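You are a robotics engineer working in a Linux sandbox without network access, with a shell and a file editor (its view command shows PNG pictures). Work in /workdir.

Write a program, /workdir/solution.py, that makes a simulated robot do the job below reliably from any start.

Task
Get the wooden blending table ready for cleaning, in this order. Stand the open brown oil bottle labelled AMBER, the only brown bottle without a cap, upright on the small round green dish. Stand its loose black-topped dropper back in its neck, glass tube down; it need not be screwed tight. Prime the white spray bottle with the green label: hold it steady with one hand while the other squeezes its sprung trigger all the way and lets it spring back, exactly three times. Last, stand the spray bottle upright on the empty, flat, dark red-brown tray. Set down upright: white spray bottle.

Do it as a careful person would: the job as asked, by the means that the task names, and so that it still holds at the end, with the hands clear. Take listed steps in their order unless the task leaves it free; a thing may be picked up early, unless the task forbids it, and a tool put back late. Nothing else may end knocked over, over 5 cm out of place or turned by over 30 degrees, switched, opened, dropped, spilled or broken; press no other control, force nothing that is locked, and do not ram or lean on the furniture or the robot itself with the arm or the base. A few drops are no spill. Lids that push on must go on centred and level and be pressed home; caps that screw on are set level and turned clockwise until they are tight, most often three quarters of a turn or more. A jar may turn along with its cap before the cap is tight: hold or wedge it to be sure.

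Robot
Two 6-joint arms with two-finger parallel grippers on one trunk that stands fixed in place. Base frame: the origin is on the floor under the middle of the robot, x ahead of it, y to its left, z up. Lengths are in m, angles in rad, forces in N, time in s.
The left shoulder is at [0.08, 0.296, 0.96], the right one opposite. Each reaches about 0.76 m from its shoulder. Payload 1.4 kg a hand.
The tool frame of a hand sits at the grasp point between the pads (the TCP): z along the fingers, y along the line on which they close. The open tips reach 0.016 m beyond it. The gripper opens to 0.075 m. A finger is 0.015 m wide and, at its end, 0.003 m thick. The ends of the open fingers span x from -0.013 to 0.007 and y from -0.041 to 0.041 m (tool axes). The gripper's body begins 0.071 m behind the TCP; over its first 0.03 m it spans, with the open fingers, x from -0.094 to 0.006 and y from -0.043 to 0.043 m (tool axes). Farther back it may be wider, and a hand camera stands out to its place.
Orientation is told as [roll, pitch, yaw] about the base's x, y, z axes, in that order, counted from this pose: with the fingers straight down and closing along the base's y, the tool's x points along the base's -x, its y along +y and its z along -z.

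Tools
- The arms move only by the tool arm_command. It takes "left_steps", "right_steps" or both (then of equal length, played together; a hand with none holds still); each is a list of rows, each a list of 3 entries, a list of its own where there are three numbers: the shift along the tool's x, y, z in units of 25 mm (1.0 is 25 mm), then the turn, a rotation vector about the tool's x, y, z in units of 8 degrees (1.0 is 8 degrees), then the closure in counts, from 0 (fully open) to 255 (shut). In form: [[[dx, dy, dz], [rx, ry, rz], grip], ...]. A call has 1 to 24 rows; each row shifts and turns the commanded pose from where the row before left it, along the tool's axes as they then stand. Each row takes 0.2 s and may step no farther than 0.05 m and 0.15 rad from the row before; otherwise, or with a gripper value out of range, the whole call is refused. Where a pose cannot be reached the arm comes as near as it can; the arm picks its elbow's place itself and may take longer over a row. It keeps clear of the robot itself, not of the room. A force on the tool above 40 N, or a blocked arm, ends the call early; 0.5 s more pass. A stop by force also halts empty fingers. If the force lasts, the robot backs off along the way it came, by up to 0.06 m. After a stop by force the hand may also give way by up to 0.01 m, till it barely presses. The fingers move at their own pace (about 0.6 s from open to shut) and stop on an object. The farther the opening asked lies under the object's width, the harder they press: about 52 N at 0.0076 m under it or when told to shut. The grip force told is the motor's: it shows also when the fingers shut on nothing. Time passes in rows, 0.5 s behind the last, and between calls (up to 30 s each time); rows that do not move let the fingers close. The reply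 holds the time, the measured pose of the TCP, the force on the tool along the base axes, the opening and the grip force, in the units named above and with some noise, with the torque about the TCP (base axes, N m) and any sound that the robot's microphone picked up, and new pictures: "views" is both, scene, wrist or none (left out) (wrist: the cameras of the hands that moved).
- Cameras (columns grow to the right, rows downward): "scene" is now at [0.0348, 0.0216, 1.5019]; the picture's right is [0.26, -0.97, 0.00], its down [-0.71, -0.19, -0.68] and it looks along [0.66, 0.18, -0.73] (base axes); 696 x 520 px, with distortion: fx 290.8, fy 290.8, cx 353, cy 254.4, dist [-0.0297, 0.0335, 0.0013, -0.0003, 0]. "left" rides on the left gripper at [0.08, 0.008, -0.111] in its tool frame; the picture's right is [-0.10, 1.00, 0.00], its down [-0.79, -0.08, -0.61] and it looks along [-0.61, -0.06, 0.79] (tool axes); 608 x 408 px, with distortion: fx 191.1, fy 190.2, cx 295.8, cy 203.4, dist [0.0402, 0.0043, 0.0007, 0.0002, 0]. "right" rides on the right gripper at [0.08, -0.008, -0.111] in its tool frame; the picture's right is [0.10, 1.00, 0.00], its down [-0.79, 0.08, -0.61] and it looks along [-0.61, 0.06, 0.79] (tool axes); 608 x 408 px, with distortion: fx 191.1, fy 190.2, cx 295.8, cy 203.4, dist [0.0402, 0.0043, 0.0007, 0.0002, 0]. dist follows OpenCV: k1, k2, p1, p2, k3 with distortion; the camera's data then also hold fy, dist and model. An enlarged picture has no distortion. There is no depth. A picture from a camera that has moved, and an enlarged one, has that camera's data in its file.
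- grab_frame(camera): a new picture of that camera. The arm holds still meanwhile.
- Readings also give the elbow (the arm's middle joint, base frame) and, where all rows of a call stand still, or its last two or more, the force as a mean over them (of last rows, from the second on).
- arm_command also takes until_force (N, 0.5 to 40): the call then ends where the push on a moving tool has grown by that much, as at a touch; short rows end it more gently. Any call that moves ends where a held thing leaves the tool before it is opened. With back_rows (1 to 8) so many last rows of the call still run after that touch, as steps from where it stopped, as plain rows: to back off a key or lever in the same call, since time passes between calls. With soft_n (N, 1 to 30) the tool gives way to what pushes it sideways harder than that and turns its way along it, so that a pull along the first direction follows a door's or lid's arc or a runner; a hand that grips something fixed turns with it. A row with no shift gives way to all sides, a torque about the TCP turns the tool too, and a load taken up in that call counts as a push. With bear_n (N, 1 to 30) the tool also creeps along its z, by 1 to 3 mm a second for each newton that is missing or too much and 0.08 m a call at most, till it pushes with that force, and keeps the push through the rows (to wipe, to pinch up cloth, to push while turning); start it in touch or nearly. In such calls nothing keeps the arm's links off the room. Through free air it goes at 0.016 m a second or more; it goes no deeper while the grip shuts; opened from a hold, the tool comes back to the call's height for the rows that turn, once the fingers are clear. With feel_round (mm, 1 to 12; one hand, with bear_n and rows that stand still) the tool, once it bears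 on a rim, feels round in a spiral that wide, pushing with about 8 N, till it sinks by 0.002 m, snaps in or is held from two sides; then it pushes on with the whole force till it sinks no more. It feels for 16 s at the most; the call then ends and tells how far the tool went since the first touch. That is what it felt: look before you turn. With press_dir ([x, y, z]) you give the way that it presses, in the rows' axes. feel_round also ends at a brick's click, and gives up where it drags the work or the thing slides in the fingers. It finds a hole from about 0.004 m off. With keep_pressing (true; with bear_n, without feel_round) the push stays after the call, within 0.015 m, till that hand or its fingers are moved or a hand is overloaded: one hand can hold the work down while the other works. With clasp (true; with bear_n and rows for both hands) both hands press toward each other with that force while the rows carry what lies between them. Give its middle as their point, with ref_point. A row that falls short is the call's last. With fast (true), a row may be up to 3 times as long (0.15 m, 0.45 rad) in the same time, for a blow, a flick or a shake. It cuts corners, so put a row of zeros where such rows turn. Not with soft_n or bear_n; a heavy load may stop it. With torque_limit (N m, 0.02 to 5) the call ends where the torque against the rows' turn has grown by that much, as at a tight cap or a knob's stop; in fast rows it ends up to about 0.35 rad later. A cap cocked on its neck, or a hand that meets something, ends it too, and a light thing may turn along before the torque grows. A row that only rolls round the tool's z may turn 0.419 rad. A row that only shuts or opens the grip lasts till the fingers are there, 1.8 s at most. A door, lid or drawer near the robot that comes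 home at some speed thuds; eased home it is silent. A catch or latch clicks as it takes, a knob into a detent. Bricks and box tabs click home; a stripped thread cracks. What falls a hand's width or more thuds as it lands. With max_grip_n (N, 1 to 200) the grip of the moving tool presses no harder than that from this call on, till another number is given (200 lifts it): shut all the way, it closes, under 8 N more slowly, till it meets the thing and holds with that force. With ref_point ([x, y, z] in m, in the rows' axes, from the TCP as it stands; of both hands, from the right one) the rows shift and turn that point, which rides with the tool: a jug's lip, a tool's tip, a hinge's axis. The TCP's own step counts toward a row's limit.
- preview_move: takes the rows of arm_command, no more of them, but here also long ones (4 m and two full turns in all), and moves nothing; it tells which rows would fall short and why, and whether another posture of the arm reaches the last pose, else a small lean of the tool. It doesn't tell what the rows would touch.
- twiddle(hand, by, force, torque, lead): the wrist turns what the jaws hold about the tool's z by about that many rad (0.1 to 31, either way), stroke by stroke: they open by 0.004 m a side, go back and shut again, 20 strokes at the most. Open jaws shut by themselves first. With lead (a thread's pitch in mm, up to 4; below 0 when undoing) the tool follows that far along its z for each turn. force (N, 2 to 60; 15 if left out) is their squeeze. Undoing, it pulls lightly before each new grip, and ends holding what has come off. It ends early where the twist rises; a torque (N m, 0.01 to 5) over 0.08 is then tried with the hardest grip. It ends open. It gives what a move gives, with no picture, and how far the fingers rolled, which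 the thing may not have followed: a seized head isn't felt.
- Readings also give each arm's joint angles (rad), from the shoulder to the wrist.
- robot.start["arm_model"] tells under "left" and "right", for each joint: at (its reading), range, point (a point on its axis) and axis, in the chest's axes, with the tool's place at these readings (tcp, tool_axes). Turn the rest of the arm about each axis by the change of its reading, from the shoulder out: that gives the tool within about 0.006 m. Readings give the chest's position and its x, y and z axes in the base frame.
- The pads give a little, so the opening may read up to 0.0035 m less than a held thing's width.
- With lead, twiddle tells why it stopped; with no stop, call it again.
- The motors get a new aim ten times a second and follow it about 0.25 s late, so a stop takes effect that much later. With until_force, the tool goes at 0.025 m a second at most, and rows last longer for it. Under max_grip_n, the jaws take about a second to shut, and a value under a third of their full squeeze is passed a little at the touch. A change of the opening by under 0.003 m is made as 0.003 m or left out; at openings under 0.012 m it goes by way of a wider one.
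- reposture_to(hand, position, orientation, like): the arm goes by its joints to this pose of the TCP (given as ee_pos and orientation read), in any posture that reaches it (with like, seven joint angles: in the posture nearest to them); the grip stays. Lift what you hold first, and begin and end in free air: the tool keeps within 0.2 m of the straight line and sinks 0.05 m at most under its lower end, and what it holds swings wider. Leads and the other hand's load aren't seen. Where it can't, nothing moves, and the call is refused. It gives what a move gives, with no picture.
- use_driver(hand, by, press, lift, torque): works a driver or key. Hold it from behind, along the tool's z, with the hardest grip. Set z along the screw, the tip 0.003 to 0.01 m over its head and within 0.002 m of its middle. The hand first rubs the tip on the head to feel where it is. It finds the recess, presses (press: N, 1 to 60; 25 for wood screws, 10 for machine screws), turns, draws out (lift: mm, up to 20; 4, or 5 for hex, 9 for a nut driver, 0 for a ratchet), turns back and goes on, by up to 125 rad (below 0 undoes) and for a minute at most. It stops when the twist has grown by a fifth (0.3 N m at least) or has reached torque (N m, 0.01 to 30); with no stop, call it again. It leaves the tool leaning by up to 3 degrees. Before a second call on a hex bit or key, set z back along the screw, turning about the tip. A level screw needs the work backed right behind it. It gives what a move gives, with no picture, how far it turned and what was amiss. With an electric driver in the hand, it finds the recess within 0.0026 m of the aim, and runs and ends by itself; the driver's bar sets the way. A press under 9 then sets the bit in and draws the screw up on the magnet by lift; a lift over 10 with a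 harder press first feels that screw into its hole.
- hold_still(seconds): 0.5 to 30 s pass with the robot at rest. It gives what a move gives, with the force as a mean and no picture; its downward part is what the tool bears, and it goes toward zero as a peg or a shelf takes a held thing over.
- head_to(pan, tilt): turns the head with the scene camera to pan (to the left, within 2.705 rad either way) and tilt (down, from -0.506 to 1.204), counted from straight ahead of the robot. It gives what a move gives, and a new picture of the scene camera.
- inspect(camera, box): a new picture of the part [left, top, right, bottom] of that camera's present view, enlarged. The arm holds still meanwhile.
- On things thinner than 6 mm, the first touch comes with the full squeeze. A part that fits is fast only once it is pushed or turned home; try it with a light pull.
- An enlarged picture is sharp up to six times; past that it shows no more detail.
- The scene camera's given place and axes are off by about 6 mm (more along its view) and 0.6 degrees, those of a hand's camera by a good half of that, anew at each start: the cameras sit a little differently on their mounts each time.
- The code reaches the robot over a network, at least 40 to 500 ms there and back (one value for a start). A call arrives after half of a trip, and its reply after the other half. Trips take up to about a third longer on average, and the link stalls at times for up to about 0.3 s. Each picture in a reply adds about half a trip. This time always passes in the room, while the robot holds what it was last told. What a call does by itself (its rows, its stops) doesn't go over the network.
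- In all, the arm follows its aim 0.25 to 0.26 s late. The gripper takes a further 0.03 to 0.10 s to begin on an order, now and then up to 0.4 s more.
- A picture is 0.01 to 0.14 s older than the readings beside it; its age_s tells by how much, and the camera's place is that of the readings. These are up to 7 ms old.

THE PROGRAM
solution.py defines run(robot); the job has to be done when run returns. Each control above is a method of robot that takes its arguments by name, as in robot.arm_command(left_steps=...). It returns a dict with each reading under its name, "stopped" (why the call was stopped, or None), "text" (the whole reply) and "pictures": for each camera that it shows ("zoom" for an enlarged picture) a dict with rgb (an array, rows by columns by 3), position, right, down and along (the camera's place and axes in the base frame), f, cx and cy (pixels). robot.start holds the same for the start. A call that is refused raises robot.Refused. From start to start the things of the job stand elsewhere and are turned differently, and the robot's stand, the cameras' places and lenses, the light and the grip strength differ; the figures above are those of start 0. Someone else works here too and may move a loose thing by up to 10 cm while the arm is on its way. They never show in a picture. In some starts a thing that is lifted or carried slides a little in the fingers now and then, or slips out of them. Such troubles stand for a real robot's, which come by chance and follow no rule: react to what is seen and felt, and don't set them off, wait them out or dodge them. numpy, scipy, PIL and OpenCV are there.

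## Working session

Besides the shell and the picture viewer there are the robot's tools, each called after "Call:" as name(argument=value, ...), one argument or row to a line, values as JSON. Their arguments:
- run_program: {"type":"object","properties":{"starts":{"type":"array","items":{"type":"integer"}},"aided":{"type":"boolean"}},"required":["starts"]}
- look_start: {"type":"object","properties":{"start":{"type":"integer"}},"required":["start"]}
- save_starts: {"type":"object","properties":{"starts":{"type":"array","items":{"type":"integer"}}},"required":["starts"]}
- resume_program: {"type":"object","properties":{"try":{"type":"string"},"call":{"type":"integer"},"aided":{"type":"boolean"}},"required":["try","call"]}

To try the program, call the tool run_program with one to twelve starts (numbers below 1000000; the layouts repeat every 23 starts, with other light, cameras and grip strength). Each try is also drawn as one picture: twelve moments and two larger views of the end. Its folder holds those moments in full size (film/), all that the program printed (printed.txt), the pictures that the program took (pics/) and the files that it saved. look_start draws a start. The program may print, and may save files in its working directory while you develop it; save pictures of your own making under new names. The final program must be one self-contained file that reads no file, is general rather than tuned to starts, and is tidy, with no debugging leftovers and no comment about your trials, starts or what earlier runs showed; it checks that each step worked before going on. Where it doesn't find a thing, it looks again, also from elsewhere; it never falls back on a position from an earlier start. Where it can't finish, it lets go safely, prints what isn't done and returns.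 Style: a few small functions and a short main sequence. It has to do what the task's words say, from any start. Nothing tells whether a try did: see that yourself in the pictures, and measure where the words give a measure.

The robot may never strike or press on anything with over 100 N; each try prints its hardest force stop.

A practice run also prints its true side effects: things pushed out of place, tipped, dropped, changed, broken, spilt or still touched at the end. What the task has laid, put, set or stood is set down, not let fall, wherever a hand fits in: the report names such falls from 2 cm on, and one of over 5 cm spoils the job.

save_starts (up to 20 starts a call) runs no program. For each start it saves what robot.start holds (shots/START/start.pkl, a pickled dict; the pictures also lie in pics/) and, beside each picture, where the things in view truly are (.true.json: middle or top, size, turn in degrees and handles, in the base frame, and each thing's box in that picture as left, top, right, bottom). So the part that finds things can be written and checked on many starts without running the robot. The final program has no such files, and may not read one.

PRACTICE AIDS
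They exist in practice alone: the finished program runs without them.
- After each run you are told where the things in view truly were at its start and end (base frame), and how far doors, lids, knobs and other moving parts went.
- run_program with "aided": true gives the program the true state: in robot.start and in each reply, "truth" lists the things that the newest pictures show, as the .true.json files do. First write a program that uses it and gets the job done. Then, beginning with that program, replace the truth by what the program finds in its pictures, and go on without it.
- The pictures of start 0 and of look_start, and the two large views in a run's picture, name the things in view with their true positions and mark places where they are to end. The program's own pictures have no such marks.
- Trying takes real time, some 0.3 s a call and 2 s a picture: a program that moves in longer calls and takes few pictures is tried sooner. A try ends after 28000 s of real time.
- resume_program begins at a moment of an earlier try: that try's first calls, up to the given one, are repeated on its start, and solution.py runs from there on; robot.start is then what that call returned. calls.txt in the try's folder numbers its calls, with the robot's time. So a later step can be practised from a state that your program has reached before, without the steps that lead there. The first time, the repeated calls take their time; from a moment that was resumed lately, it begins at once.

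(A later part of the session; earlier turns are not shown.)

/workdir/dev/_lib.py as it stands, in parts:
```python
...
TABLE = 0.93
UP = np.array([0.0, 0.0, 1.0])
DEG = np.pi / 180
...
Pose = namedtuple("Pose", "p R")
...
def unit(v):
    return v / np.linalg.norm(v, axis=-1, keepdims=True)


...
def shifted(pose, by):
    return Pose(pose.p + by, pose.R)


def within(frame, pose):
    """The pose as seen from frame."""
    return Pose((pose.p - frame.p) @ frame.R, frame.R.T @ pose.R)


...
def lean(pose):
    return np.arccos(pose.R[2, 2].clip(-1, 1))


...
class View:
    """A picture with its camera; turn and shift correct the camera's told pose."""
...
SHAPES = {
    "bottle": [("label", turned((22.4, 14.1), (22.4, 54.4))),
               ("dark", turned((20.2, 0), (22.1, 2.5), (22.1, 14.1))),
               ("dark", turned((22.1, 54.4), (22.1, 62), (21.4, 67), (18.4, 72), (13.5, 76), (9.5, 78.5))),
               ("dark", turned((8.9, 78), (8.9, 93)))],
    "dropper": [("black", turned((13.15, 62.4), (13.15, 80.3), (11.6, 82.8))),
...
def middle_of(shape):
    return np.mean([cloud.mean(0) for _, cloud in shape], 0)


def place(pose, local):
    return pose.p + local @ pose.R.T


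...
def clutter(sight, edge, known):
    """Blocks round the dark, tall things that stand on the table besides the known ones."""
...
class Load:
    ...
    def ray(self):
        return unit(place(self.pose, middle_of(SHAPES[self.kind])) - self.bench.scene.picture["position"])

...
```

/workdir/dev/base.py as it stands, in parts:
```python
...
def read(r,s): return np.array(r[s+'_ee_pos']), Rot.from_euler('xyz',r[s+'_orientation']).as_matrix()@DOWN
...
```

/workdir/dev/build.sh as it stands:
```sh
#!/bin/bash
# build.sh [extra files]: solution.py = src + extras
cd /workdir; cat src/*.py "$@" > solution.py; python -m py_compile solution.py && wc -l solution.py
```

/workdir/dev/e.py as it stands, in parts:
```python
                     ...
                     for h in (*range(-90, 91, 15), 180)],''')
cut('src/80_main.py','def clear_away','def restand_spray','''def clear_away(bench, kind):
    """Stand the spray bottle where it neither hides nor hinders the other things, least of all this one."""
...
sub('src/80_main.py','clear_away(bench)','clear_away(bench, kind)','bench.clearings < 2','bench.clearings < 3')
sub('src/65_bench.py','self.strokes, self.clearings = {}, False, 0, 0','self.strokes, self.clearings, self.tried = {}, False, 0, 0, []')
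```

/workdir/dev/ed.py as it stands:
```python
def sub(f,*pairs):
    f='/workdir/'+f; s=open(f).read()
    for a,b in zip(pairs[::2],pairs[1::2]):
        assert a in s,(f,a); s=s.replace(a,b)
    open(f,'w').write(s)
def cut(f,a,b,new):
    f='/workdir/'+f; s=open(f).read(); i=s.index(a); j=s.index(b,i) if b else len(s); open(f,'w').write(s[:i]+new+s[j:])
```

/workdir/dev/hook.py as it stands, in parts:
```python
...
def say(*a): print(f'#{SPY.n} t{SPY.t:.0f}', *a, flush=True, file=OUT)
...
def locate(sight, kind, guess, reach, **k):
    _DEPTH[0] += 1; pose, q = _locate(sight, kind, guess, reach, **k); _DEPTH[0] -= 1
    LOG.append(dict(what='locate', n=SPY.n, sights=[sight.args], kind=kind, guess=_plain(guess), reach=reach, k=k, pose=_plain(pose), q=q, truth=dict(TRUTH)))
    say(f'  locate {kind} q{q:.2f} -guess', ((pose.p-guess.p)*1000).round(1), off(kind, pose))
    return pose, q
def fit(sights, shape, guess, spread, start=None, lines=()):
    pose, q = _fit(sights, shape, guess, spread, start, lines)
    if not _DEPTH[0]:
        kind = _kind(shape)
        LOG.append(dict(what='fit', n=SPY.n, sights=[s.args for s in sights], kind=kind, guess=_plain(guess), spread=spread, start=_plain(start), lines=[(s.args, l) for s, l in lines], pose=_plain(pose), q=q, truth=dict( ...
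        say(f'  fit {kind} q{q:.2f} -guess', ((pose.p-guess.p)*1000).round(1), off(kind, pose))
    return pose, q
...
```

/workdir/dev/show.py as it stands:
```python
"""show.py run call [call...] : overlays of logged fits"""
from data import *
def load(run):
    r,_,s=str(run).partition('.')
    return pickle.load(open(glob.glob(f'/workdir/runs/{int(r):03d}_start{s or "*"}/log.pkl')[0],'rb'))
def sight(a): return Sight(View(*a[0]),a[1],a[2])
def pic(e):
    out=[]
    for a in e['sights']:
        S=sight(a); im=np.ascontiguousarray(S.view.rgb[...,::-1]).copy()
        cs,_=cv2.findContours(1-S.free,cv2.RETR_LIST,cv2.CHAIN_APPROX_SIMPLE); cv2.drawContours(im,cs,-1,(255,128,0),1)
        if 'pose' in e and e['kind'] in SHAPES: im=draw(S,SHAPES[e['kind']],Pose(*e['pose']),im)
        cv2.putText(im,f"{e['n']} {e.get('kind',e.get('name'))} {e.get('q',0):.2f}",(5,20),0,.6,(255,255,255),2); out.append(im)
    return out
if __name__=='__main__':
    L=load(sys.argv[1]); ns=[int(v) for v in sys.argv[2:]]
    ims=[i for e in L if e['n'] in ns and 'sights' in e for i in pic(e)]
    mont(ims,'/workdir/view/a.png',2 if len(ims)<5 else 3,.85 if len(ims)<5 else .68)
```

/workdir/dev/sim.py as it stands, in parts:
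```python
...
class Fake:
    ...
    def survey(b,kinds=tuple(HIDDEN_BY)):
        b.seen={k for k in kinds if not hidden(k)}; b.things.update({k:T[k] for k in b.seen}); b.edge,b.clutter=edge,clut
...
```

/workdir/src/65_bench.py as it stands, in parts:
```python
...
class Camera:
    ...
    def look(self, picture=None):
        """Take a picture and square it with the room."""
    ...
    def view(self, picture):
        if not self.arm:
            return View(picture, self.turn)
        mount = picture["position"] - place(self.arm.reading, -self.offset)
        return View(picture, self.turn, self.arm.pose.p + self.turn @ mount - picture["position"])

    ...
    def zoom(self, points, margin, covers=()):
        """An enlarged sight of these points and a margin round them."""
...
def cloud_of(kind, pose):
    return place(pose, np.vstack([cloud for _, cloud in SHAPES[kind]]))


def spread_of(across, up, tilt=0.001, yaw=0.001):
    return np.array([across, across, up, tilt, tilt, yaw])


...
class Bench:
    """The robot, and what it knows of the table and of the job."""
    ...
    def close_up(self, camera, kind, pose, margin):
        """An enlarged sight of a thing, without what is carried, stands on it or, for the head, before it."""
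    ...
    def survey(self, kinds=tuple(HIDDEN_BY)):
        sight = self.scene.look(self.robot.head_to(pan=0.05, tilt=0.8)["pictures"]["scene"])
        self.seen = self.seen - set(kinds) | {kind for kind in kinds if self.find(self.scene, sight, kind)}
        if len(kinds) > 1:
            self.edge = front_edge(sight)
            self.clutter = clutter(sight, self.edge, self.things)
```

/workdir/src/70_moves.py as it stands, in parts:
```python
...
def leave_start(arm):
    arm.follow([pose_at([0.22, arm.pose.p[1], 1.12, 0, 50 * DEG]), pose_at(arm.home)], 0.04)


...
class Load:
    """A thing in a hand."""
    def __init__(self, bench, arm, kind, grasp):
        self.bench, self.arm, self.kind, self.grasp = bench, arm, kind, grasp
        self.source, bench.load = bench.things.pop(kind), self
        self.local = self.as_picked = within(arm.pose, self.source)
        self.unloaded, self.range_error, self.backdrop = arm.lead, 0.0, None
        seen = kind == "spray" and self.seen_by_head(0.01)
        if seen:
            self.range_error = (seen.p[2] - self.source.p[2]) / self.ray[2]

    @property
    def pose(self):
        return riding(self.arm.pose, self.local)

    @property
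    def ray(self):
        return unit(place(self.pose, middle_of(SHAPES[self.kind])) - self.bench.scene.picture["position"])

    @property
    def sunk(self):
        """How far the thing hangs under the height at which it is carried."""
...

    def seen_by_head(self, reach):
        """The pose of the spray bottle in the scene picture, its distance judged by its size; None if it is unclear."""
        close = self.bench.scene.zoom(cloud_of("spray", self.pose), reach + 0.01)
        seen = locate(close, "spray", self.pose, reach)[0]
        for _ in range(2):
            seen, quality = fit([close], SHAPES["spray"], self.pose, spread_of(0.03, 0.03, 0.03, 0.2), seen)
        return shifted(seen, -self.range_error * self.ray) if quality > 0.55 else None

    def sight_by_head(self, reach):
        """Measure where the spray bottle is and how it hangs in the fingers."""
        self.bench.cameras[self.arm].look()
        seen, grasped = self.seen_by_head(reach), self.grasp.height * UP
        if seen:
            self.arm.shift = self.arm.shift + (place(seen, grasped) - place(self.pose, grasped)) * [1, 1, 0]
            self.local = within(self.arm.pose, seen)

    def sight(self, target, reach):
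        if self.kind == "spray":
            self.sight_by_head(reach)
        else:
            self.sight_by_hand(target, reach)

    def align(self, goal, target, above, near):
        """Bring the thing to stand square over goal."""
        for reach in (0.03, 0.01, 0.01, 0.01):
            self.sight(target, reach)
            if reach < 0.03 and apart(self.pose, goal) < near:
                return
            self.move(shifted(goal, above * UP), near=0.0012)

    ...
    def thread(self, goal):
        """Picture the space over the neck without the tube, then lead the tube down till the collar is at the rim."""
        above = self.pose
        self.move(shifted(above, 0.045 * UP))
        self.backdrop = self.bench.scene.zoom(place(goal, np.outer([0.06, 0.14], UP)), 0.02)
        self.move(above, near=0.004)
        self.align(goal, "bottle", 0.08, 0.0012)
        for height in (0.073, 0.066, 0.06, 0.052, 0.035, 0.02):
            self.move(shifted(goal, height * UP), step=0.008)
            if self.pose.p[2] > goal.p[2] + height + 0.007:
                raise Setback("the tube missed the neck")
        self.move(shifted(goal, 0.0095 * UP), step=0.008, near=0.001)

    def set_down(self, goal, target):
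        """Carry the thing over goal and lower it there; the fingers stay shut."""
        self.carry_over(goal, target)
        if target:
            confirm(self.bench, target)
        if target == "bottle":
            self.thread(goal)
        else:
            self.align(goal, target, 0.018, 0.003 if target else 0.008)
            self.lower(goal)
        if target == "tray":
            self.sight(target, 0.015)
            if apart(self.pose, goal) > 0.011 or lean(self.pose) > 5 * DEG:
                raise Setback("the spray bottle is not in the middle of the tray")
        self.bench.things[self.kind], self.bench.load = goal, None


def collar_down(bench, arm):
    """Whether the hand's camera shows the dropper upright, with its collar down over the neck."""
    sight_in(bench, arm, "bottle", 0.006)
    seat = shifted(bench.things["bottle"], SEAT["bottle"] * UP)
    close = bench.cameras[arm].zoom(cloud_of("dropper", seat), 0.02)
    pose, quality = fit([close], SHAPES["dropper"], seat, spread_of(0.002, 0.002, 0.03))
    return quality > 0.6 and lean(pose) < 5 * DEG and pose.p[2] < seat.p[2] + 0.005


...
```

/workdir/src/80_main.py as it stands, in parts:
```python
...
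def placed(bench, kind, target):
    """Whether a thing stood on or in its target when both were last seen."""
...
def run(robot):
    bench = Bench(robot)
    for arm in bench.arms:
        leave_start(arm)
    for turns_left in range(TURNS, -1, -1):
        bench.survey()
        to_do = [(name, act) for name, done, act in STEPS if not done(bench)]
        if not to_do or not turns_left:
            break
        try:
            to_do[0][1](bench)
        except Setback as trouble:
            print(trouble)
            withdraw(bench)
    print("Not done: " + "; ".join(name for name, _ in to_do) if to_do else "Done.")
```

```bash
cd /workdir/dev; cat > g5.py <<'E'
from show import *
import re,os
for rs in sys.argv[1:]:
    L=load(rs); r,s=rs.split('.'); txt=open(f'/workdir/runs/{int(r):03d}_start{s}/log.txt').read()
    for m in re.finditer(r'#(\d+) t\d+ PLAN spray -> (\S+) \S+ z([\d.]+).*?#(\d+) t\d+ (lowered|SETBACK)',txt,re.S):
        a,tg,h,b=int(m[1]),m[2],float(m[3]),int(m[4])
        E=[e for e in L if e.get('kind')=='spray' and a<e['n']<=b and e['what']=='fit']
        E=[e for i,e in enumerate(E) if i+1==len(E) or E[i+1]['n']!=e['n']]
        acc=np.zeros(3); out=[]; size=[]; c=.135*UP
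        for i,e in enumerate(E):
            g,p=Pose(*e['guess']),Pose(*e['pose']); t=np.array(e['truth']['spray'][0]['centre'])
            cam=e['sights'][0][0][0]['position']; ray=unit(place(g,middle_of(SHAPES['spray']))-cam); rad=unit(ray*[1,1,0])
            if i==0: re_=(p.p[2]-g.p[2])/ray[2] if e['q']>.55 else 0; off=place(g,c)-t
            pure=place(g,c)-acc-t-off
            fixz=place(p,c)+ray*((place(g,c)-acc)[2]-place(p,c)[2])/ray[2]-t-off
            out.append(f"({pure@rad*1e3:.0f},{pure[2]*1e3:.0f}|{fixz@rad*1e3:.0f}|{(place(p,c)-re_*ray-t-off)@rad*1e3:.0f})")
            if i and e['q']>.55: acc+=place(p,h*UP)-re_*ray-place(g,h*UP)
        print(rs,a,tg,h,' '.join(out[1:]))
E
python g5.py 23.{15..22} 24.{4,8,13,16,17,22} 25.{13,17,25,26,28,30}
```

```text
23.15 12 None 0.188 (-0,1|3|5) (-4,1|4|4) (-4,2|2|3) (-3,4|-1|-0)
23.15 259 tray 0.188 (-3,2|-4|2) (-0,2|-3|0) (2,3|-4|-0) (1,3|-4|-1) (-1,3|-4|-2)
23.16 153 None 0.188 (-1,2|-3|10) (-1,2|0|20) (-2,1|2|23) (-3,1|3|23) (-3,3|1|23) (-3,1|4|24) (-3,0|5|23) (-4,-0|6|23)
23.16 233 None 0.188 (1,2|1|3) (1,2|-1|4) (-0,3|-3|3) (-1,3|-5|4) (-1,3|-4|4) (-0,3|-3|6) (-0,3|-3|5) (0,3|-3|7) (1,5|-6|4)
23.16 315 None 0.188 (-2,-1|5|5) (-3,1|-2|4) (-3,3|-5|-0) (-3,2|-1|-1) (-2,0|3|-1) (-3,-1|4|-0) (-3,-1|5|1) (-3,-1|4|0)
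23.17 8 None 0.188 (-0,5|-6|1) (2,9|-11|-0) (0,8|-11|0) (-1,6|-7|-0) (-1,5|-6|1) (-2,5|-7|-0) (-3,6|-9|-3) (-3,4|-9|-4) (-3,3|-6|-2)
23.17 386 None 0.188 
23.18 170 None 0.188 (-0,-0|-8|-5) (-3,-1|-10|-6) (-4,1|-15|-7) (-5,5|-22|-7) (-4,6|-22|-10)
23.18 276 tray 0.188 (-1,3|-5|8) (-1,2|-3|3) (2,3|-3|-1) (2,3|-1|2) (1,3|1|2) (3,3|2|3)
23.19 191 tray 0.188 (-0,1|1|1) (3,-1|2|2) (5,-1|3|3) (4,0|1|2) (4,1|1|2)
23.20 166 tray 0.188 (-1,3|-4|-7) (-1,2|-6|-10) (0,4|-3|-2) (1,4|-4|-4) (1,4|-4|-6) (0,4|-4|-4) (-1,4|-5|-5)
23.21 8 None 0.188 (0,1|-1|2) (1,0|-1|0) (2,1|-1|1) (1,1|-2|-0) (1,1|-2|-1) (2,1|-4|-3) (2,1|-4|-2) (3,3|-5|-3)
23.21 242 tray 0.188 (-1,-0|0|-0) (0,-2|1|0) (0,-1|1|1) (0,-1|1|-2) (2,1|-1|-2)
23.22 12 None 0.188 (0,1|2|6) (-1,-0|3|7) (-1,1|-0|9) (-1,-0|2|8) (1,-0|1|6) (1,-0|2|4)
23.22 242 None 0.188 
23.22 276 None 0.188 (-2,2|-3|7) (-1,2|-2|3) (-2,1|-2|3) (-3,1|-1|4) (-2,1|-0|3)
23.22 386 tray 0.188 
24.4 12 None 0.065 (0,1|-6|-3) (-2,1|-6|3) (-1,9|-18|-2) (-1,10|-18|-3) (-1,17|-28|-2) (0,18|-29|-5) (-0,19|-29|-10) (-1,20|-29|-6)
24.4 256 tray 0.065 (1,3|-4|-6) (2,3|-5|-2) (4,2|-5|-2) (3,-0|-2|-0)
24.8 8 None 0.188 (-1,1|-0|1) (-1,1|0|3) (-1,1|-1|4) (-1,0|-1|5) (-2,0|-1|2)
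24.8 184 None 0.188 (-2,2|-4|1) (0,1|-3|-1) (1,1|-3|-4) (1,2|-3|-3)
24.8 301 tray 0.188 (-2,-0|-2|1) (-0,0|-3|0) (-1,0|-3|1) (-1,2|-4|1)
24.13 45 None 0.065 (-1,2|-2|-1) (1,0|-1|-0) (2,-2|2|-3) (2,-2|3|-4) (4,-4|7|-3) (4,-4|9|-2) (3,-4|8|-2)
24.13 505 None 0.065 (0,3|-2|-0) (-0,4|-2|-1) (-1,4|-3|-0) (0,3|-2|1)
24.13 564 None 0.065 (10,28|-28|-2) (21,26|-30|1) (25,26|-29|1) (21,33|-36|1)
24.16 227 tray 0.065 (-0,3|-4|0) (-0,2|-3|0) (0,2|-3|1) (-0,2|-4|-1) (0,2|-3|0)
24.17 8 None 0.188 (-2,-0|1|7) (1,0|-0|6) (0,-0|1|3) (0,2|-2|1) (2,3|-3|0) (-1,3|-3|1) (-1,3|-4|-1) (-1,4|-7|-3) (-4,4|-10|-3) (-4,6|-12|-3)
24.17 416 None 0.188 (-2,2|-3|0) (0,2|-3|-2) (1,-1|-1|-3) (1,-0|-1|-2) (-1,-3|5|-1) (-1,-6|8|-0) (-2,-5|5|-0) (-3,-4|4|-1) (-3,-4|4|-1)
24.17 496 None 0.188 (-3,3|-4|3) (-1,6|-11|2) (0,4|-8|1) (0,4|-11|0) (-1,5|-9|0)
24.22 12 None 0.188 (1,2|6|9) (-2,1|4|9) (-2,1|2|12) (-2,1|3|10) (1,1|6|3) (2,2|1|4)
24.22 236 None 0.188 (0,1|-2|2) (1,1|0|2) (1,1|-0|0)
24.22 340 tray 0.188 (-0,2|-4|2) (-1,2|-3|8) (-1,1|-3|7) (-1,-0|-0|6) (-1,1|-1|6)
25.13 10 None 0.065 (0,8|-8|-4) (3,5|-4|-1) (3,3|-3|-4) (4,3|-1|-4) (4,1|2|-4) (5,4|0|-0) (4,5|-1|-1)
25.13 369 None 0.065 (3,13|-12|0) (2,12|-11|-0) (1,14|-13|0) (2,14|-12|0)
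25.13 442 None 0.065 (2,1|1|1) (1,0|4|1) (3,0|6|0) (1,0|4|2)
25.13 591 tray 0.187 (1,2|2|2) (2,4|-1|2) (-3,4|-1|1) (-5,4|-2|-3) (-6,5|-3|-4) (-7,5|-3|-4) (-9,5|-3|-1) (-8,4|-3|-2) (-9,4|-3|-3)
25.17 8 None 0.187 (-0,1|-1|5) (1,1|-1|5) (0,1|-1|2) (1,3|-3|-0) (1,3|-5|-3) (1,4|-5|-1) (-0,3|-6|-1) (-2,4|-8|-4) (-3,6|-12|-5) (-4,6|-11|-2)
25.17 273 tray 0.187 (-2,1|-2|0) (1,1|-1|-1) (0,-1|0|-2) (1,-3|3|-1) (-1,-4|4|-0) (-2,-5|6|0) (-3,-4|5|0) (-3,-6|6|0) (-4,-4|4|-1) (-6,-4|3|-2) (-5,-4|3|-2)
25.25 141 None 0.187 (-1,2|-7|0) (-0,2|-6|8) (-1,3|-8|9) (-2,3|-8|9) (-3,3|-8|9)
25.25 265 tray 0.187 (0,0|-1|1) (-2,1|-4|-2) (-3,1|-4|-3) (-4,1|-7|-10) (-5,2|-6|-28) (-1,1|-4|-27) (-0,1|-4|-22)
25.26 12 None 0.187 (-2,-2|4|2) (1,-1|3|3) (-0,-2|2|1) (0,0|-1|-0) (-1,1|-4|-3) (-1,3|-9|-4) (-1,3|-9|-4)
25.26 275 tray 0.187 (-2,3|4|20) (-1,1|1|8) (-1,-1|3|4) (-2,-0|3|1)
25.28 12 None 0.065 (1,2|-3|-1) (-0,1|-2|-0) (0,1|-3|0) (0,0|-2|-1) (0,1|-3|-1) (0,1|-2|-1)
25.28 323 tray 0.187 (0,1|-1|-0) (1,-1|-0|-1) (3,-1|1|-0) (3,1|-0|-0) (5,1|-1|-11) (5,2|1|-11)
25.30 12 None 0.065 (2,0|1|2) (2,-0|2|1) (3,-0|3|1) (3,-1|5|3) (3,-2|5|2)
25.30 264 tray 0.065 (-0,0|1|-0) (-0,1|2|2) (-0,2|2|3) (-0,3|1|2) (-1,2|-0|2)
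```

```bash
cd /workdir
for f in runs/02[0-5]_*/log.txt; do grep -B1 COLLAR $f | grep -v '^--' | paste - - | sed -E 's/ +/ /g; s/^#[0-9]+ t[0-9]+ fit dropper //; s/-true \[[^]]*\]//; s/#[0-9]+ t[0-9]+ COLLAR//' | head -4 | sed "s|^|$(echo $f | cut -d/ -f2) |"; done | cut -c1-130
```

```text
021_start4 q0.77 -guess [-1.3 1.2 -1.3]  lean 0.6/0	 True true [ 0. 0. 29.] 0 0
021_start5 q0.08 -guess [-1.1 -0.8 -0.5]  lean 1.2/17	 False true [ 0. 0. 38.] 17 0
021_start5 q0.62 -guess [ 0.2 0.4 -0.9]  lean 0.1/0	 True true [ 0. 0. 29.] 0 0
021_start6 q0.63 -guess [-0.6 0.5 -1.3]  lean 0.4/0	 True true [ 0. 0. 29.] 0 0
021_start7 q0.35 -guess [-1.9 4.1 3.1]  lean 3.6/18	 False true [ 0. 0. 38.] 18 0
021_start7 q0.74 -guess [ 0.1 0.5 -0.9]  lean 0.7/0	 True true [ 0. 0. 29.] 0 0
021_start8 q0.86 -guess [-0.8 0.8 -0.9]  lean 0.8/0	 True true [ 0. 0. 29.] 0 0
021_start9 q0.14 -guess [-0.3 1.3 0.1]  lean 1.2/17	 False true [ 0. 0. 38.] 17 0
021_start9 q0.80 -guess [-0.9 0.6 -1. ]  lean 0.4/0	 True true [ 0. 0. 29.] 0 0
022_start10 q0.76 -guess [-0.6 0.4 -1.1]  lean 0.2/0	 True true [ 0. 0. 29.] 0 0
022_start12 q0.84 -guess [-1.7 0.2 -1.4]  lean 1.0/0	 True true [ 0. 0. 29.] 0 0
022_start13 q0.66 -guess [ 1.5 0.1 -1.3]  lean 0.3/0	 True true [ 0. 0. 29.] 0 0
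022_start14 q0.32 -guess [-2. 1.4 1.3]  lean 0.2/16	 False true [ 0. 0. 38.] 16 0
022_start14 q0.61 -guess [ 0.5 -0.6 -1.1]  lean 1.5/1	 True true [ 0. 1. 30.] 1 1
022_start4 q0.76 -guess [-1.9 1.1 -1.3]  lean 0.6/0	 True true [ 0. 0. 29.] 0 0
023_start15 q0.80 -guess [-1.1 1.3 -1.5]  lean 0.6/0	 True true [ 0. 0. 29.] 0 0
023_start16 q0.43 -guess [0.3 6.3 3.4]  lean 5.0/15	 False true [ 0. 0. 37.] 15 0
023_start16 q0.92 -guess [-1.1 -0.5 -1.2]  lean 3.0/3	 True true [ 1. 1. 30.] 3 3
023_start17 q0.11 -guess [-1.9 0.9 0.4]  lean 0.8/17	 False true [ 0. 0. 38.] 17 0
023_start17 q0.95 -guess [ 2.2 -5.9 -0.7]  lean 2.5/0	 True true [ 0. 0. 29.] 0 0
023_start18 q0.64 -guess [-1.2 0.7 -0.8]  lean 0.1/0	 True true [ 0. 0. 29.] 0 0
023_start19 q0.77 -guess [ 0.1 0.4 -1.1]  lean 0.5/0	 True true [ 0. 0. 29.] 0 0
023_start20 q0.70 -guess [-1.3 1.4 -1.3]  lean 1.0/0	 True true [ 0. 0. 29.] 0 0
023_start21 q0.63 -guess [ 0.4 0.5 -1.1]  lean 0.4/0	 True true [ 0. 0. 29.] 0 0
023_start22 q0.84 -guess [ 0.2 0.7 -1.3]  lean 0.5/0	 True true [ 0. 0. 29.] 0 0
024_start16 q0.19 -guess [1. 1.3 0.6]  lean 0.1/15	 False true [ 1. 1. 38.] 15 0
024_start16 q0.86 -guess [-2. 0.5 -1.2]  lean 1.2/0	 True true [ 0. 0. 29.] 0 0
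024_start22 q0.87 -guess [-1.3 1.4 -1.4]  lean 0.9/0	 True true [ 0. 0. 29.] 0 0
024_start4 q0.77 -guess [-1.1 1.3 -1.3]  lean 0.6/0	 True true [ 0. 0. 29.] 0 0
024_start8 q0.90 -guess [-1.3 0.1 -1.5]  lean 0.7/0	 True true [ 0. 0. 29.] 0 0
025_start13 q0.55 -guess [ 0.7 0.6 -0.9]  lean 0.4/0	 False true [ 0. 0. 29.] 0 0
025_start13 q0.52 -guess [ 0.6 0.9 -0.8]  lean 0.6/0	 False true [ 0. 0. 29.] 0 0
025_start13 q0.53 -guess [ 0.8 0.8 -0.8]  lean 0.6/0	 False true [ 0. 0. 29.] 0 0
025_start13 q0.53 -guess [ 0.8 0.9 -0.8]  lean 0.6/0	 False true [ 0. 0. 29.] 0 0
025_start17 q0.90 -guess [ 0.7 -1.1 -0.9]  lean 0.5/0	 True true [ 0. 0. 29.] 0 0
025_start25 q0.87 -guess [ 0.2 0.4 -1.1]  lean 0.3/0	 True true [ 0. 0. 29.] 0 0
025_start26 q0.37 -guess [1.6 4.4 2.4]  lean 4.4/16	 False true [-1. 0. 37.] 16 0
025_start26 q0.56 -guess [-0.8 1.2 -1.6]  lean 0.4/1	 False true [ 0. 0. 30.] 1 1
025_start26 q0.59 -guess [ 0.2 0.6 -1.4]  lean 0.5/0	 False true [ 0. 0. 29.] 0 0
025_start26 q0.65 -guess [-0.9 0.2 -1.5]  lean 0.6/0	 True true [ 0. 0. 29.] 0 0
025_start28 q0.66 -guess [-0.3 0.2 -1. ]  lean 0.0/0	 True true [ 0. 0. 29.] 0 0
025_start30 q0.71 -guess [-1.6 0.6 -1.4]  lean 0.2/0	 True true [ 0. 0. 29.] 0 0
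```

```bash
cd /workdir/dev; sed -n '/#16[0-9]/,/#23[0-9]/p' ../runs/025_start28/log.txt | grep -E "REL|SETBACK|TEXT" | head -20; cat v8.py; python v8.py 25.28 168 180 left | cut -c1-170
```

```text
#167 t152 REL est [ -0.1   1.2 110.5] err [-1.1  0.2 -2.5]
#174 t156 REL est [ -0.1  -0.9 108.4] err [-0.1  0.1 -2.6]
#177 t161 SETBACK the tube missed the neck
#194 t171 REL est [  0.6   1.5 113.7] err [-1.4  0.5 -2.3]
#202 t176 REL est [ -1.7  -0.  108.7] err [-1.7 -1.  -3.3]
#210 t180 REL est [  1.1   0.1 111.2] err [-0.9  0.1 -2.8]
#219 t186 REL est [  0.5   1.2 108.2] err [ 0.5  1.2 -1.8]
#225 t194 SETBACK the tube missed the neck
"""v8.py RUN a b side: command minus reading, relative to call a"""
from show import *
a,b,side=int(sys.argv[2]),int(sys.argv[3]),sys.argv[4]; C=None
for e in load(sys.argv[1]):
    if e['what']=='cmd' and a<=e['n']<=b and e['side']==side:
        r=e['r']; R=Rotation.from_euler('xyz',r[side+'_orientation']).as_matrix()@FINGERS_DOWN; P=Pose(np.array(r[side+'_ee_pos']),R)
        if C is None: C=P
        else:
            for d,w,g in e['rows']: C=Pose(C.p+C.R@np.array(d)*.025,C.R@rot(np.array(w)*8*DEG))
        st=stance_of(P)
        print(e['n'],len(e['rows']),st[:3],(st[3:]/DEG).round(1),'slack',((C.p-P.p)*1000).round(1),(rotvec(P.R.T@C.R)/DEG).round(1),'F',r[side+'_force'],r[side+'_width'])
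168 1 [0.57  0.356 1.117] [-10.9  29.4] slack [0. 0. 0.] [0. 0. 0.] F [-8.2, -3.0, -5.9] 0.0267
169 1 [0.569 0.356 1.117] [-11.   29.5] slack [0.3 0.1 1.4] [-0.1 -0.1 -0. ] F [-2.9, -1.4, -2.7] 0.0267
170 1 [0.569 0.356 1.119] [-11.   29.4] slack [0.2 0.1 1. ] [-0.1 -0.1  0. ] F [-3.5, -1.8, -2.4] 0.0267
175 2 [0.571 0.355 1.113] [-11.1  29.3] slack [-1.2  1.8 -0.1] [-0.3 -0.5  0. ] F [1.7, 1.1, 3.1] 0.0267
176 2 [0.574 0.356 1.11 ] [-11.1  27.4] slack [-5.7  2.9 -5. ] [-0.2  1.1 -0.5] F [-2.6, -0.4, -1.2] 0.0267
177 3 [0.57  0.357 1.109] [-11.   27.2] slack [ -7.3   3.4 -15.1] [-0.2  2.9 -0.9] F [6.1, 0.5, 6.2] 0.0267
178 2 [0.564 0.356 1.109] [-10.7  29.6] slack [-0.9  3.4 -2.3] [-0.4  0.5 -0. ] F [-3.5, -0.9, -2.0] 0.0267
179 2 [0.569 0.358 1.119] [-11.  28.] slack [ 1.1  2.  -0.1] [-0.5 -0.3  0.2] F [3.6, 0.9, 2.6] 0.0267
180 1 [0.571 0.357 1.126] [-10.8  27.2] slack [0.2 1.6 1.6] [-0.2 -0.3  0.2] F [0.4, 1.6, 0.3] 0.0267
```

```bash
cd /workdir/dev; cat ed.py; cat > /tmp/e1.py <<'E'
import sys; sys.path.insert(0,'/workdir/dev')
from ed import *
sub('65_bench.py','''            return View(picture, self.turn)
''','''            return View(picture, self.turn, self.offset)
''','''            self.clutter = clutter(sight, self.edge, self.things)
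''','''            self.clutter = clutter(sight, self.edge, self.things)

    def gauge(self):
        """Correct the scene camera's place along its view by the sizes in which it shows the things."""
        rises = []
        for kind, pose in self.things.items():
            close, seen = self.close_up(self.scene, kind, pose, 0.02), pose
            for _ in range(3):
                seen = fit([close], SHAPES[kind], pose, spread_of(0.1, 0.1), seen)[0]
            rises.append(seen.p[2] - pose.p[2])
        along = np.array(self.scene.picture["along"])
        self.scene.offset = np.median(rises or [0]).clip(-0.025, 0.025) * along / -along[2]
''')
cut('70_moves.py','''        self.unloaded, self.range_error''','''
    @property
    def pose''','''        self.unloaded, self.backdrop = arm.lead, None
''')
cut('70_moves.py','''    @property
    def ray''','''    @property
    def sunk''','')
cut('70_moves.py','''    def seen_by_head''','''    def sight(self''','''    def sight_by_head(self, reach, stands=False):
        """Measure how the spray bottle hangs in the fingers; the arm tells its distance, or else the ground it stands on."""
        self.bench.cameras[self.arm].look()
        close, grasped = self.bench.scene.zoom(cloud_of("spray", self.pose), reach + 0.01), self.grasp.height * UP
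        seen = locate(close, "spray", self.pose, reach)[0]
        for _ in range(2):
            seen, quality = fit([close], SHAPES["spray"], self.pose, spread_of(0.03, 0.03, 0.03, 0.2), seen)
        if quality > 0.55:
            ray, miss = place(seen, middle_of(SHAPES["spray"])) - close.view.position, place(seen, grasped) - place(self.pose, grasped)
            known = UP if stands else ray * [1, 1, 0]
            back = -ray * (miss @ known) / (ray @ known)
            self.arm.shift = self.arm.shift + (miss + back) * [1, 1, 0]
            self.local = within(self.arm.pose, shifted(seen, back))

''')
sub('70_moves.py','''            self.sight(target, 0.015)
''','''            self.sight_by_head(0.015, stands=True)
''','''        self.bench.things[self.kind], self.bench.load = goal, None
''','''        self.bench.things[self.kind], self.bench.placed[self.kind], self.bench.load = goal, bool(target), None
''','quality > 0.6 and lean(pose) < 5 * DEG and pose.p[2] < seat.p[2] + 0.005','quality > 0.47 and lean(pose) < 5 * DEG and pose.p[2] < seat.p[2] + 0.0015',
'''self.align(goal, "bottle", 0.08, 0.0012)
        for height in (0.073, 0.066, 0.06, 0.052, 0.035, 0.02):''','''self.align(goal, "bottle", 0.083, 0.0012)
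        for height in (0.079, 0.076, 0.074, 0.071, 0.066, 0.06, 0.052, 0.035, 0.02):''')
sub('80_main.py','''        leave_start(arm)
''','''        leave_start(arm)
    bench.survey()
    bench.gauge()
''')
E
python /tmp/e1.py; cat >> hook.py <<'E'
_gauge = Bench.gauge
def _g(self):
    _gauge(self); say('GAUGE', (self.scene.offset*1000).round(1))
Bench.gauge = _g
_lm = Load.move
def _lmv(self, goal, **k):
    _lm(self, goal, **k)
    if self.kind == 'dropper' and k.get('step') == 0.008: say('  TIP', ((self.pose.p-goal.p)*1000).round(1), round((goal.p[2]-TABLE-.024)*1000))
Load.move = _lmv
E
grep -n "Load.sight = \|_sight = " hook.py; cat sim.py
```

```text
def sub(f,*pairs):
    f='/workdir/'+f; s=open(f).read()
    for a,b in zip(pairs[::2],pairs[1::2]):
        assert a in s,(f,a); s=s.replace(a,b)
    open(f,'w').write(s)
def cut(f,a,b,new):
    f='/workdir/'+f; s=open(f).read(); i=s.index(a); j=s.index(b,i) if b else len(s); open(f,'w').write(s[:i]+new+s[j:])
80:_sight = Load.sight
87:Load.sight = _ls
"""kinematic dry run of the planning flow: sim.py first last [seeds]"""
from data import *
import _lib as M, time, io, contextlib, os
from multiprocessing import Pool
import warnings; warnings.simplefilter('ignore')
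class Fake:
    def __init__(s,start): s.start=start; s.r={k:v for k,v in start.items() if k!='pictures'}; s.r['stopped']=None
    def arm_command(s,**k):
        side='left' if 'left_steps' in k else 'right'; r=s.r=dict(s.r)
        p=np.array(r[side+'_ee_pos']); R=Rotation.from_euler('xyz',r[side+'_orientation']).as_matrix()@FINGERS_DOWN
        for d,t,g in k[side+'_steps']: p=p+R@np.array(d)*.025; R=R@rot(np.array(t)*8*DEG)
        r[side+'_ee_pos']=p; r[side+'_orientation']=Rotation.from_matrix(R@FINGERS_DOWN).as_euler('xyz')
        arm=B.arms[side=='right']; r[side+'_width']=arm.grasp.width if g==255 else OPEN*(1-g/255); return r
def layout(s):
    f=f'/workdir/dev/lay{s}.pkl'
    if not os.path.exists(f):
        d,T=shot(s); T={('bottle' if k=='amber' else k):standing(p,y) for k,(p,y) in T.items()}
        V=View(d['pictures']['scene']); S=Sight(V,wood_colour(V)[0]); e=front_edge(S)
        pickle.dump(({k:tuple(v) for k,v in T.items()},e,clutter(S,e,T)),open(f,'wb'))
    T,e,c=pickle.load(open(f,'rb')); dx,dy=T['dropper'][0][:2]
    c=[(max(b[0],dx+.15+(.085 if b[1]>dy-.06 else .13)),*b[1:]) for b in c]
    return {k:Pose(*v) for k,v in T.items()},e,c
RAD=dict(bottle=.03,dropper=.03,dish=.045,tray=.095,spray=.06)
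def trial(a):
    global B
    s,seed=a; rng=np.random.default_rng(1000*s+seed); T,edge,clut=layout(s); d,_=shot(s); V=View(d['pictures']['scene']); log=[]
    if seed:
        for _ in range(100):
            k=['bottle','dropper','dish','tray','spray'][rng.integers(5)]; q=shifted(T[k],level(rng.uniform(0,7))*rng.uniform(.04,.1))
            if q.p[0]>edge+RAD[k] and all(apart(q,T[o])>RAD[k]+RAD[o]+.01 for o in T if o!=k) and gaps(np.array([[*q.p[:2],TABLE+.05,RAD[k]]]),clut)[0]>.01 and min(np.hypot(q.p[0]-.08,q.p[1]-y) for y in(.3,-.3))<.68:
                T[k]=q; log.append(f'[{k} moved]'); break
    def hidden(k):
        free=uncovered(V,[place(T['spray'],c) for _,c in SHAPES['spray']])
        return k!='spray' and np.hypot(*T['spray'].p[:2])<np.hypot(*T[k].p[:2]) and sample(free,V.pixels(cloud_of(k,T[k]))).mean()<.55
    def survey(b,kinds=tuple(HIDDEN_BY)):
        b.seen={k for k in kinds if not hidden(k)}; b.things.update({k:T[k] for k in b.seen}); b.edge,b.clutter=edge,clut
    def init(b,robot):
        global B; B=b; binit(b,robot)
    def carry(b,plan,target=None):
        if plan: log.append(f"{plan.kind}>{target or plan.goal.p[:2].round(2)}:{plan.arm.side[0]}{'n' if plan.grasp.height>.1 else ''}")
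        ocarry(b,plan,target); p=b.things[plan.kind]
        T[plan.kind]=Pose(p.p+rng.normal(size=3)*[.003,.003,0]*(target is None),rot(UP*rng.normal()*.03)@p.R)
    def search(b,k): log.append('search '+k); b.things[k]=T[k]
    def prime(b):
        oprime(b)
        if b.strokes==3: log.append('prime')
    def settle(b,*a): b.seated=True
    M.Bench.survey=survey; M.Bench.__init__=init; M.carry=carry; M.search=search; M.settle=settle; M.STEPS[2]=(*M.STEPS[2][:2],prime); M.TURNS=12
    out=io.StringIO(); t=time.time()
    with contextlib.redirect_stdout(out): M.run(Fake(d))
    out=out.getvalue().strip().split('\n')
    return out[-1]=='Done.',len([l for l in log if '>' in l]),f"{s}/{seed} {time.time()-t:.0f}s {' '.join(log)} {sorted(set(out[:-1])) or ''} {'' if out[-1]=='Done.' else 'FAIL'}"
binit=M.Bench.__init__; ocarry=M.carry; oprime=M.prime
M.Camera.zoom=M.Camera.find_mount=M.confirm=M.sight_in=M.Load.sight=M.Load.seen_by_head=lambda *a:None
if __name__=='__main__':
    ss=eval(sys.argv[1]); seeds=eval(sys.argv[2]); R=[]
    with Pool(2) as p:
        for r in p.imap(trial,[(s,k) for s in ss for k in seeds]):
            R.append(r)
            if len(sys.argv)>3 or not r[0] or r[1]>5 or "'" in r[2]: print(r[2],flush=True)
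    print('ok',sum(r[0] for r in R),'of',len(R),'mean carries',np.mean([r[1] for r in R]),'neck',np.mean([r[2].count(':ln')+r[2].count(':rn') for r in R]))Traceback (most recent call last):
  File "/tmp/e1.py", line 3, in <module>
    sub('65_bench.py','''            return View(picture, self.turn)
    ~~~^^^^^^^^^^^^^^^^^^^^^^^^^^^^^^^^^^^^^^^^^^^^^^^^^^^^^^^^^^^^^
    ''','''            return View(picture, self.turn, self.offset)
    ^^^^^^^^^^^^^^^^^^^^^^^^^^^^^^^^^^^^^^^^^^^^^^^^^^^^^^^^^^^^^^^
    ...<12 lines>...
            self.scene.offset = np.median(rises or [0]).clip(-0.025, 0.025) * along / -along[2]
            ^^^^^^^^^^^^^^^^^^^^^^^^^^^^^^^^^^^^^^^^^^^^^^^^^^^^^^^^^^^^^^^^^^^^^^^^^^^^^^^^^^^
    ''')
    ^^^^
  File "/workdir/dev/ed.py", line 2, in sub
    f='/workdir/'+f; s=open(f).read()
                       ~~~~^^^
FileNotFoundError: [Errno 2] No such file or directory: '/workdir/65_bench.py'
```

```bash
cd /workdir/dev; sed -i -E "s/(sub|cut)\('([0-9]+_[a-z]+\.py)'/\1('src\/\2'/" /tmp/e1.py && python /tmp/e1.py && sed -i 's/M.Load.seen_by_head=/M.Load.sight_by_head=M.Bench.gauge=/' sim.py && (time python sim.py 'range(23)' '[0]') 2>&1 | tail -12; cd ..; dev/build.sh dev/hook.py; sed -n '/def sight_by_head/,/def align/p' src/70_moves.py
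```

```text
Traceback (most recent call last):
  File "/workdir/dev/sim.py", line 58, in <module>
    for r in p.imap(trial,[(s,k) for s in ss for k in seeds]):
             ~~~~~~^^^^^^^^^^^^^^^^^^^^^^^^^^^^^^^^^^^^^^^^^^
TypeError: <lambda>() got an unexpected keyword argument 'stands'

real	0m10.029s
user	0m18.740s
sys	0m0.406s
1530 solution.py
    def sight_by_head(self, reach, stands=False):
        """Measure how the spray bottle hangs in the fingers; the arm tells its distance, or else the ground it stands on."""
        self.bench.cameras[self.arm].look()
        close, grasped = self.bench.scene.zoom(cloud_of("spray", self.pose), reach + 0.01), self.grasp.height * UP
        seen = locate(close, "spray", self.pose, reach)[0]
        for _ in range(2):
            seen, quality = fit([close], SHAPES["spray"], self.pose, spread_of(0.03, 0.03, 0.03, 0.2), seen)
        if quality > 0.55:
            ray, miss = place(seen, middle_of(SHAPES["spray"])) - close.view.position, place(seen, grasped) - place(self.pose, grasped)
            known = UP if stands else ray * [1, 1, 0]
            back = -ray * (miss @ known) / (ray @ known)
            self.arm.shift = self.arm.shift + (miss + back) * [1, 1, 0]
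            self.local = within(self.arm.pose, shifted(seen, back))

    def sight(self, target, reach):
        if self.kind == "spray":
            self.sight_by_head(reach)
        else:
            self.sight_by_hand(target, reach)

    def align(self, goal, target, above, near):
```

```bash
cd /workdir/dev; sed -i 's/=lambda \*a:None/=lambda *a,**k:None/' sim.py && (time python sim.py 'range(23)' '[0]') 2>&1 | tail -12; cat p.sh
```

```text
ok 23 of 23 mean carries 3.9130434782608696 neck 0.8695652173913043

real	1m28.167s
user	2m40.952s
sys	0m2.510s
#!/bin/bash
# p.sh RUN [pattern]: key lines of a run's logs
D='PLAN|SETBACK|COLLAR|unseen \[.[a-z]|Error|TEXT [^c]'
for d in /workdir/runs/$(printf %03d $1)_*; do echo "== $d"; grep -E "${2:-$D}" $(ls $d/log.txt $d/printed.txt 2>/dev/null | head -1) | cut -c1-170; done
```

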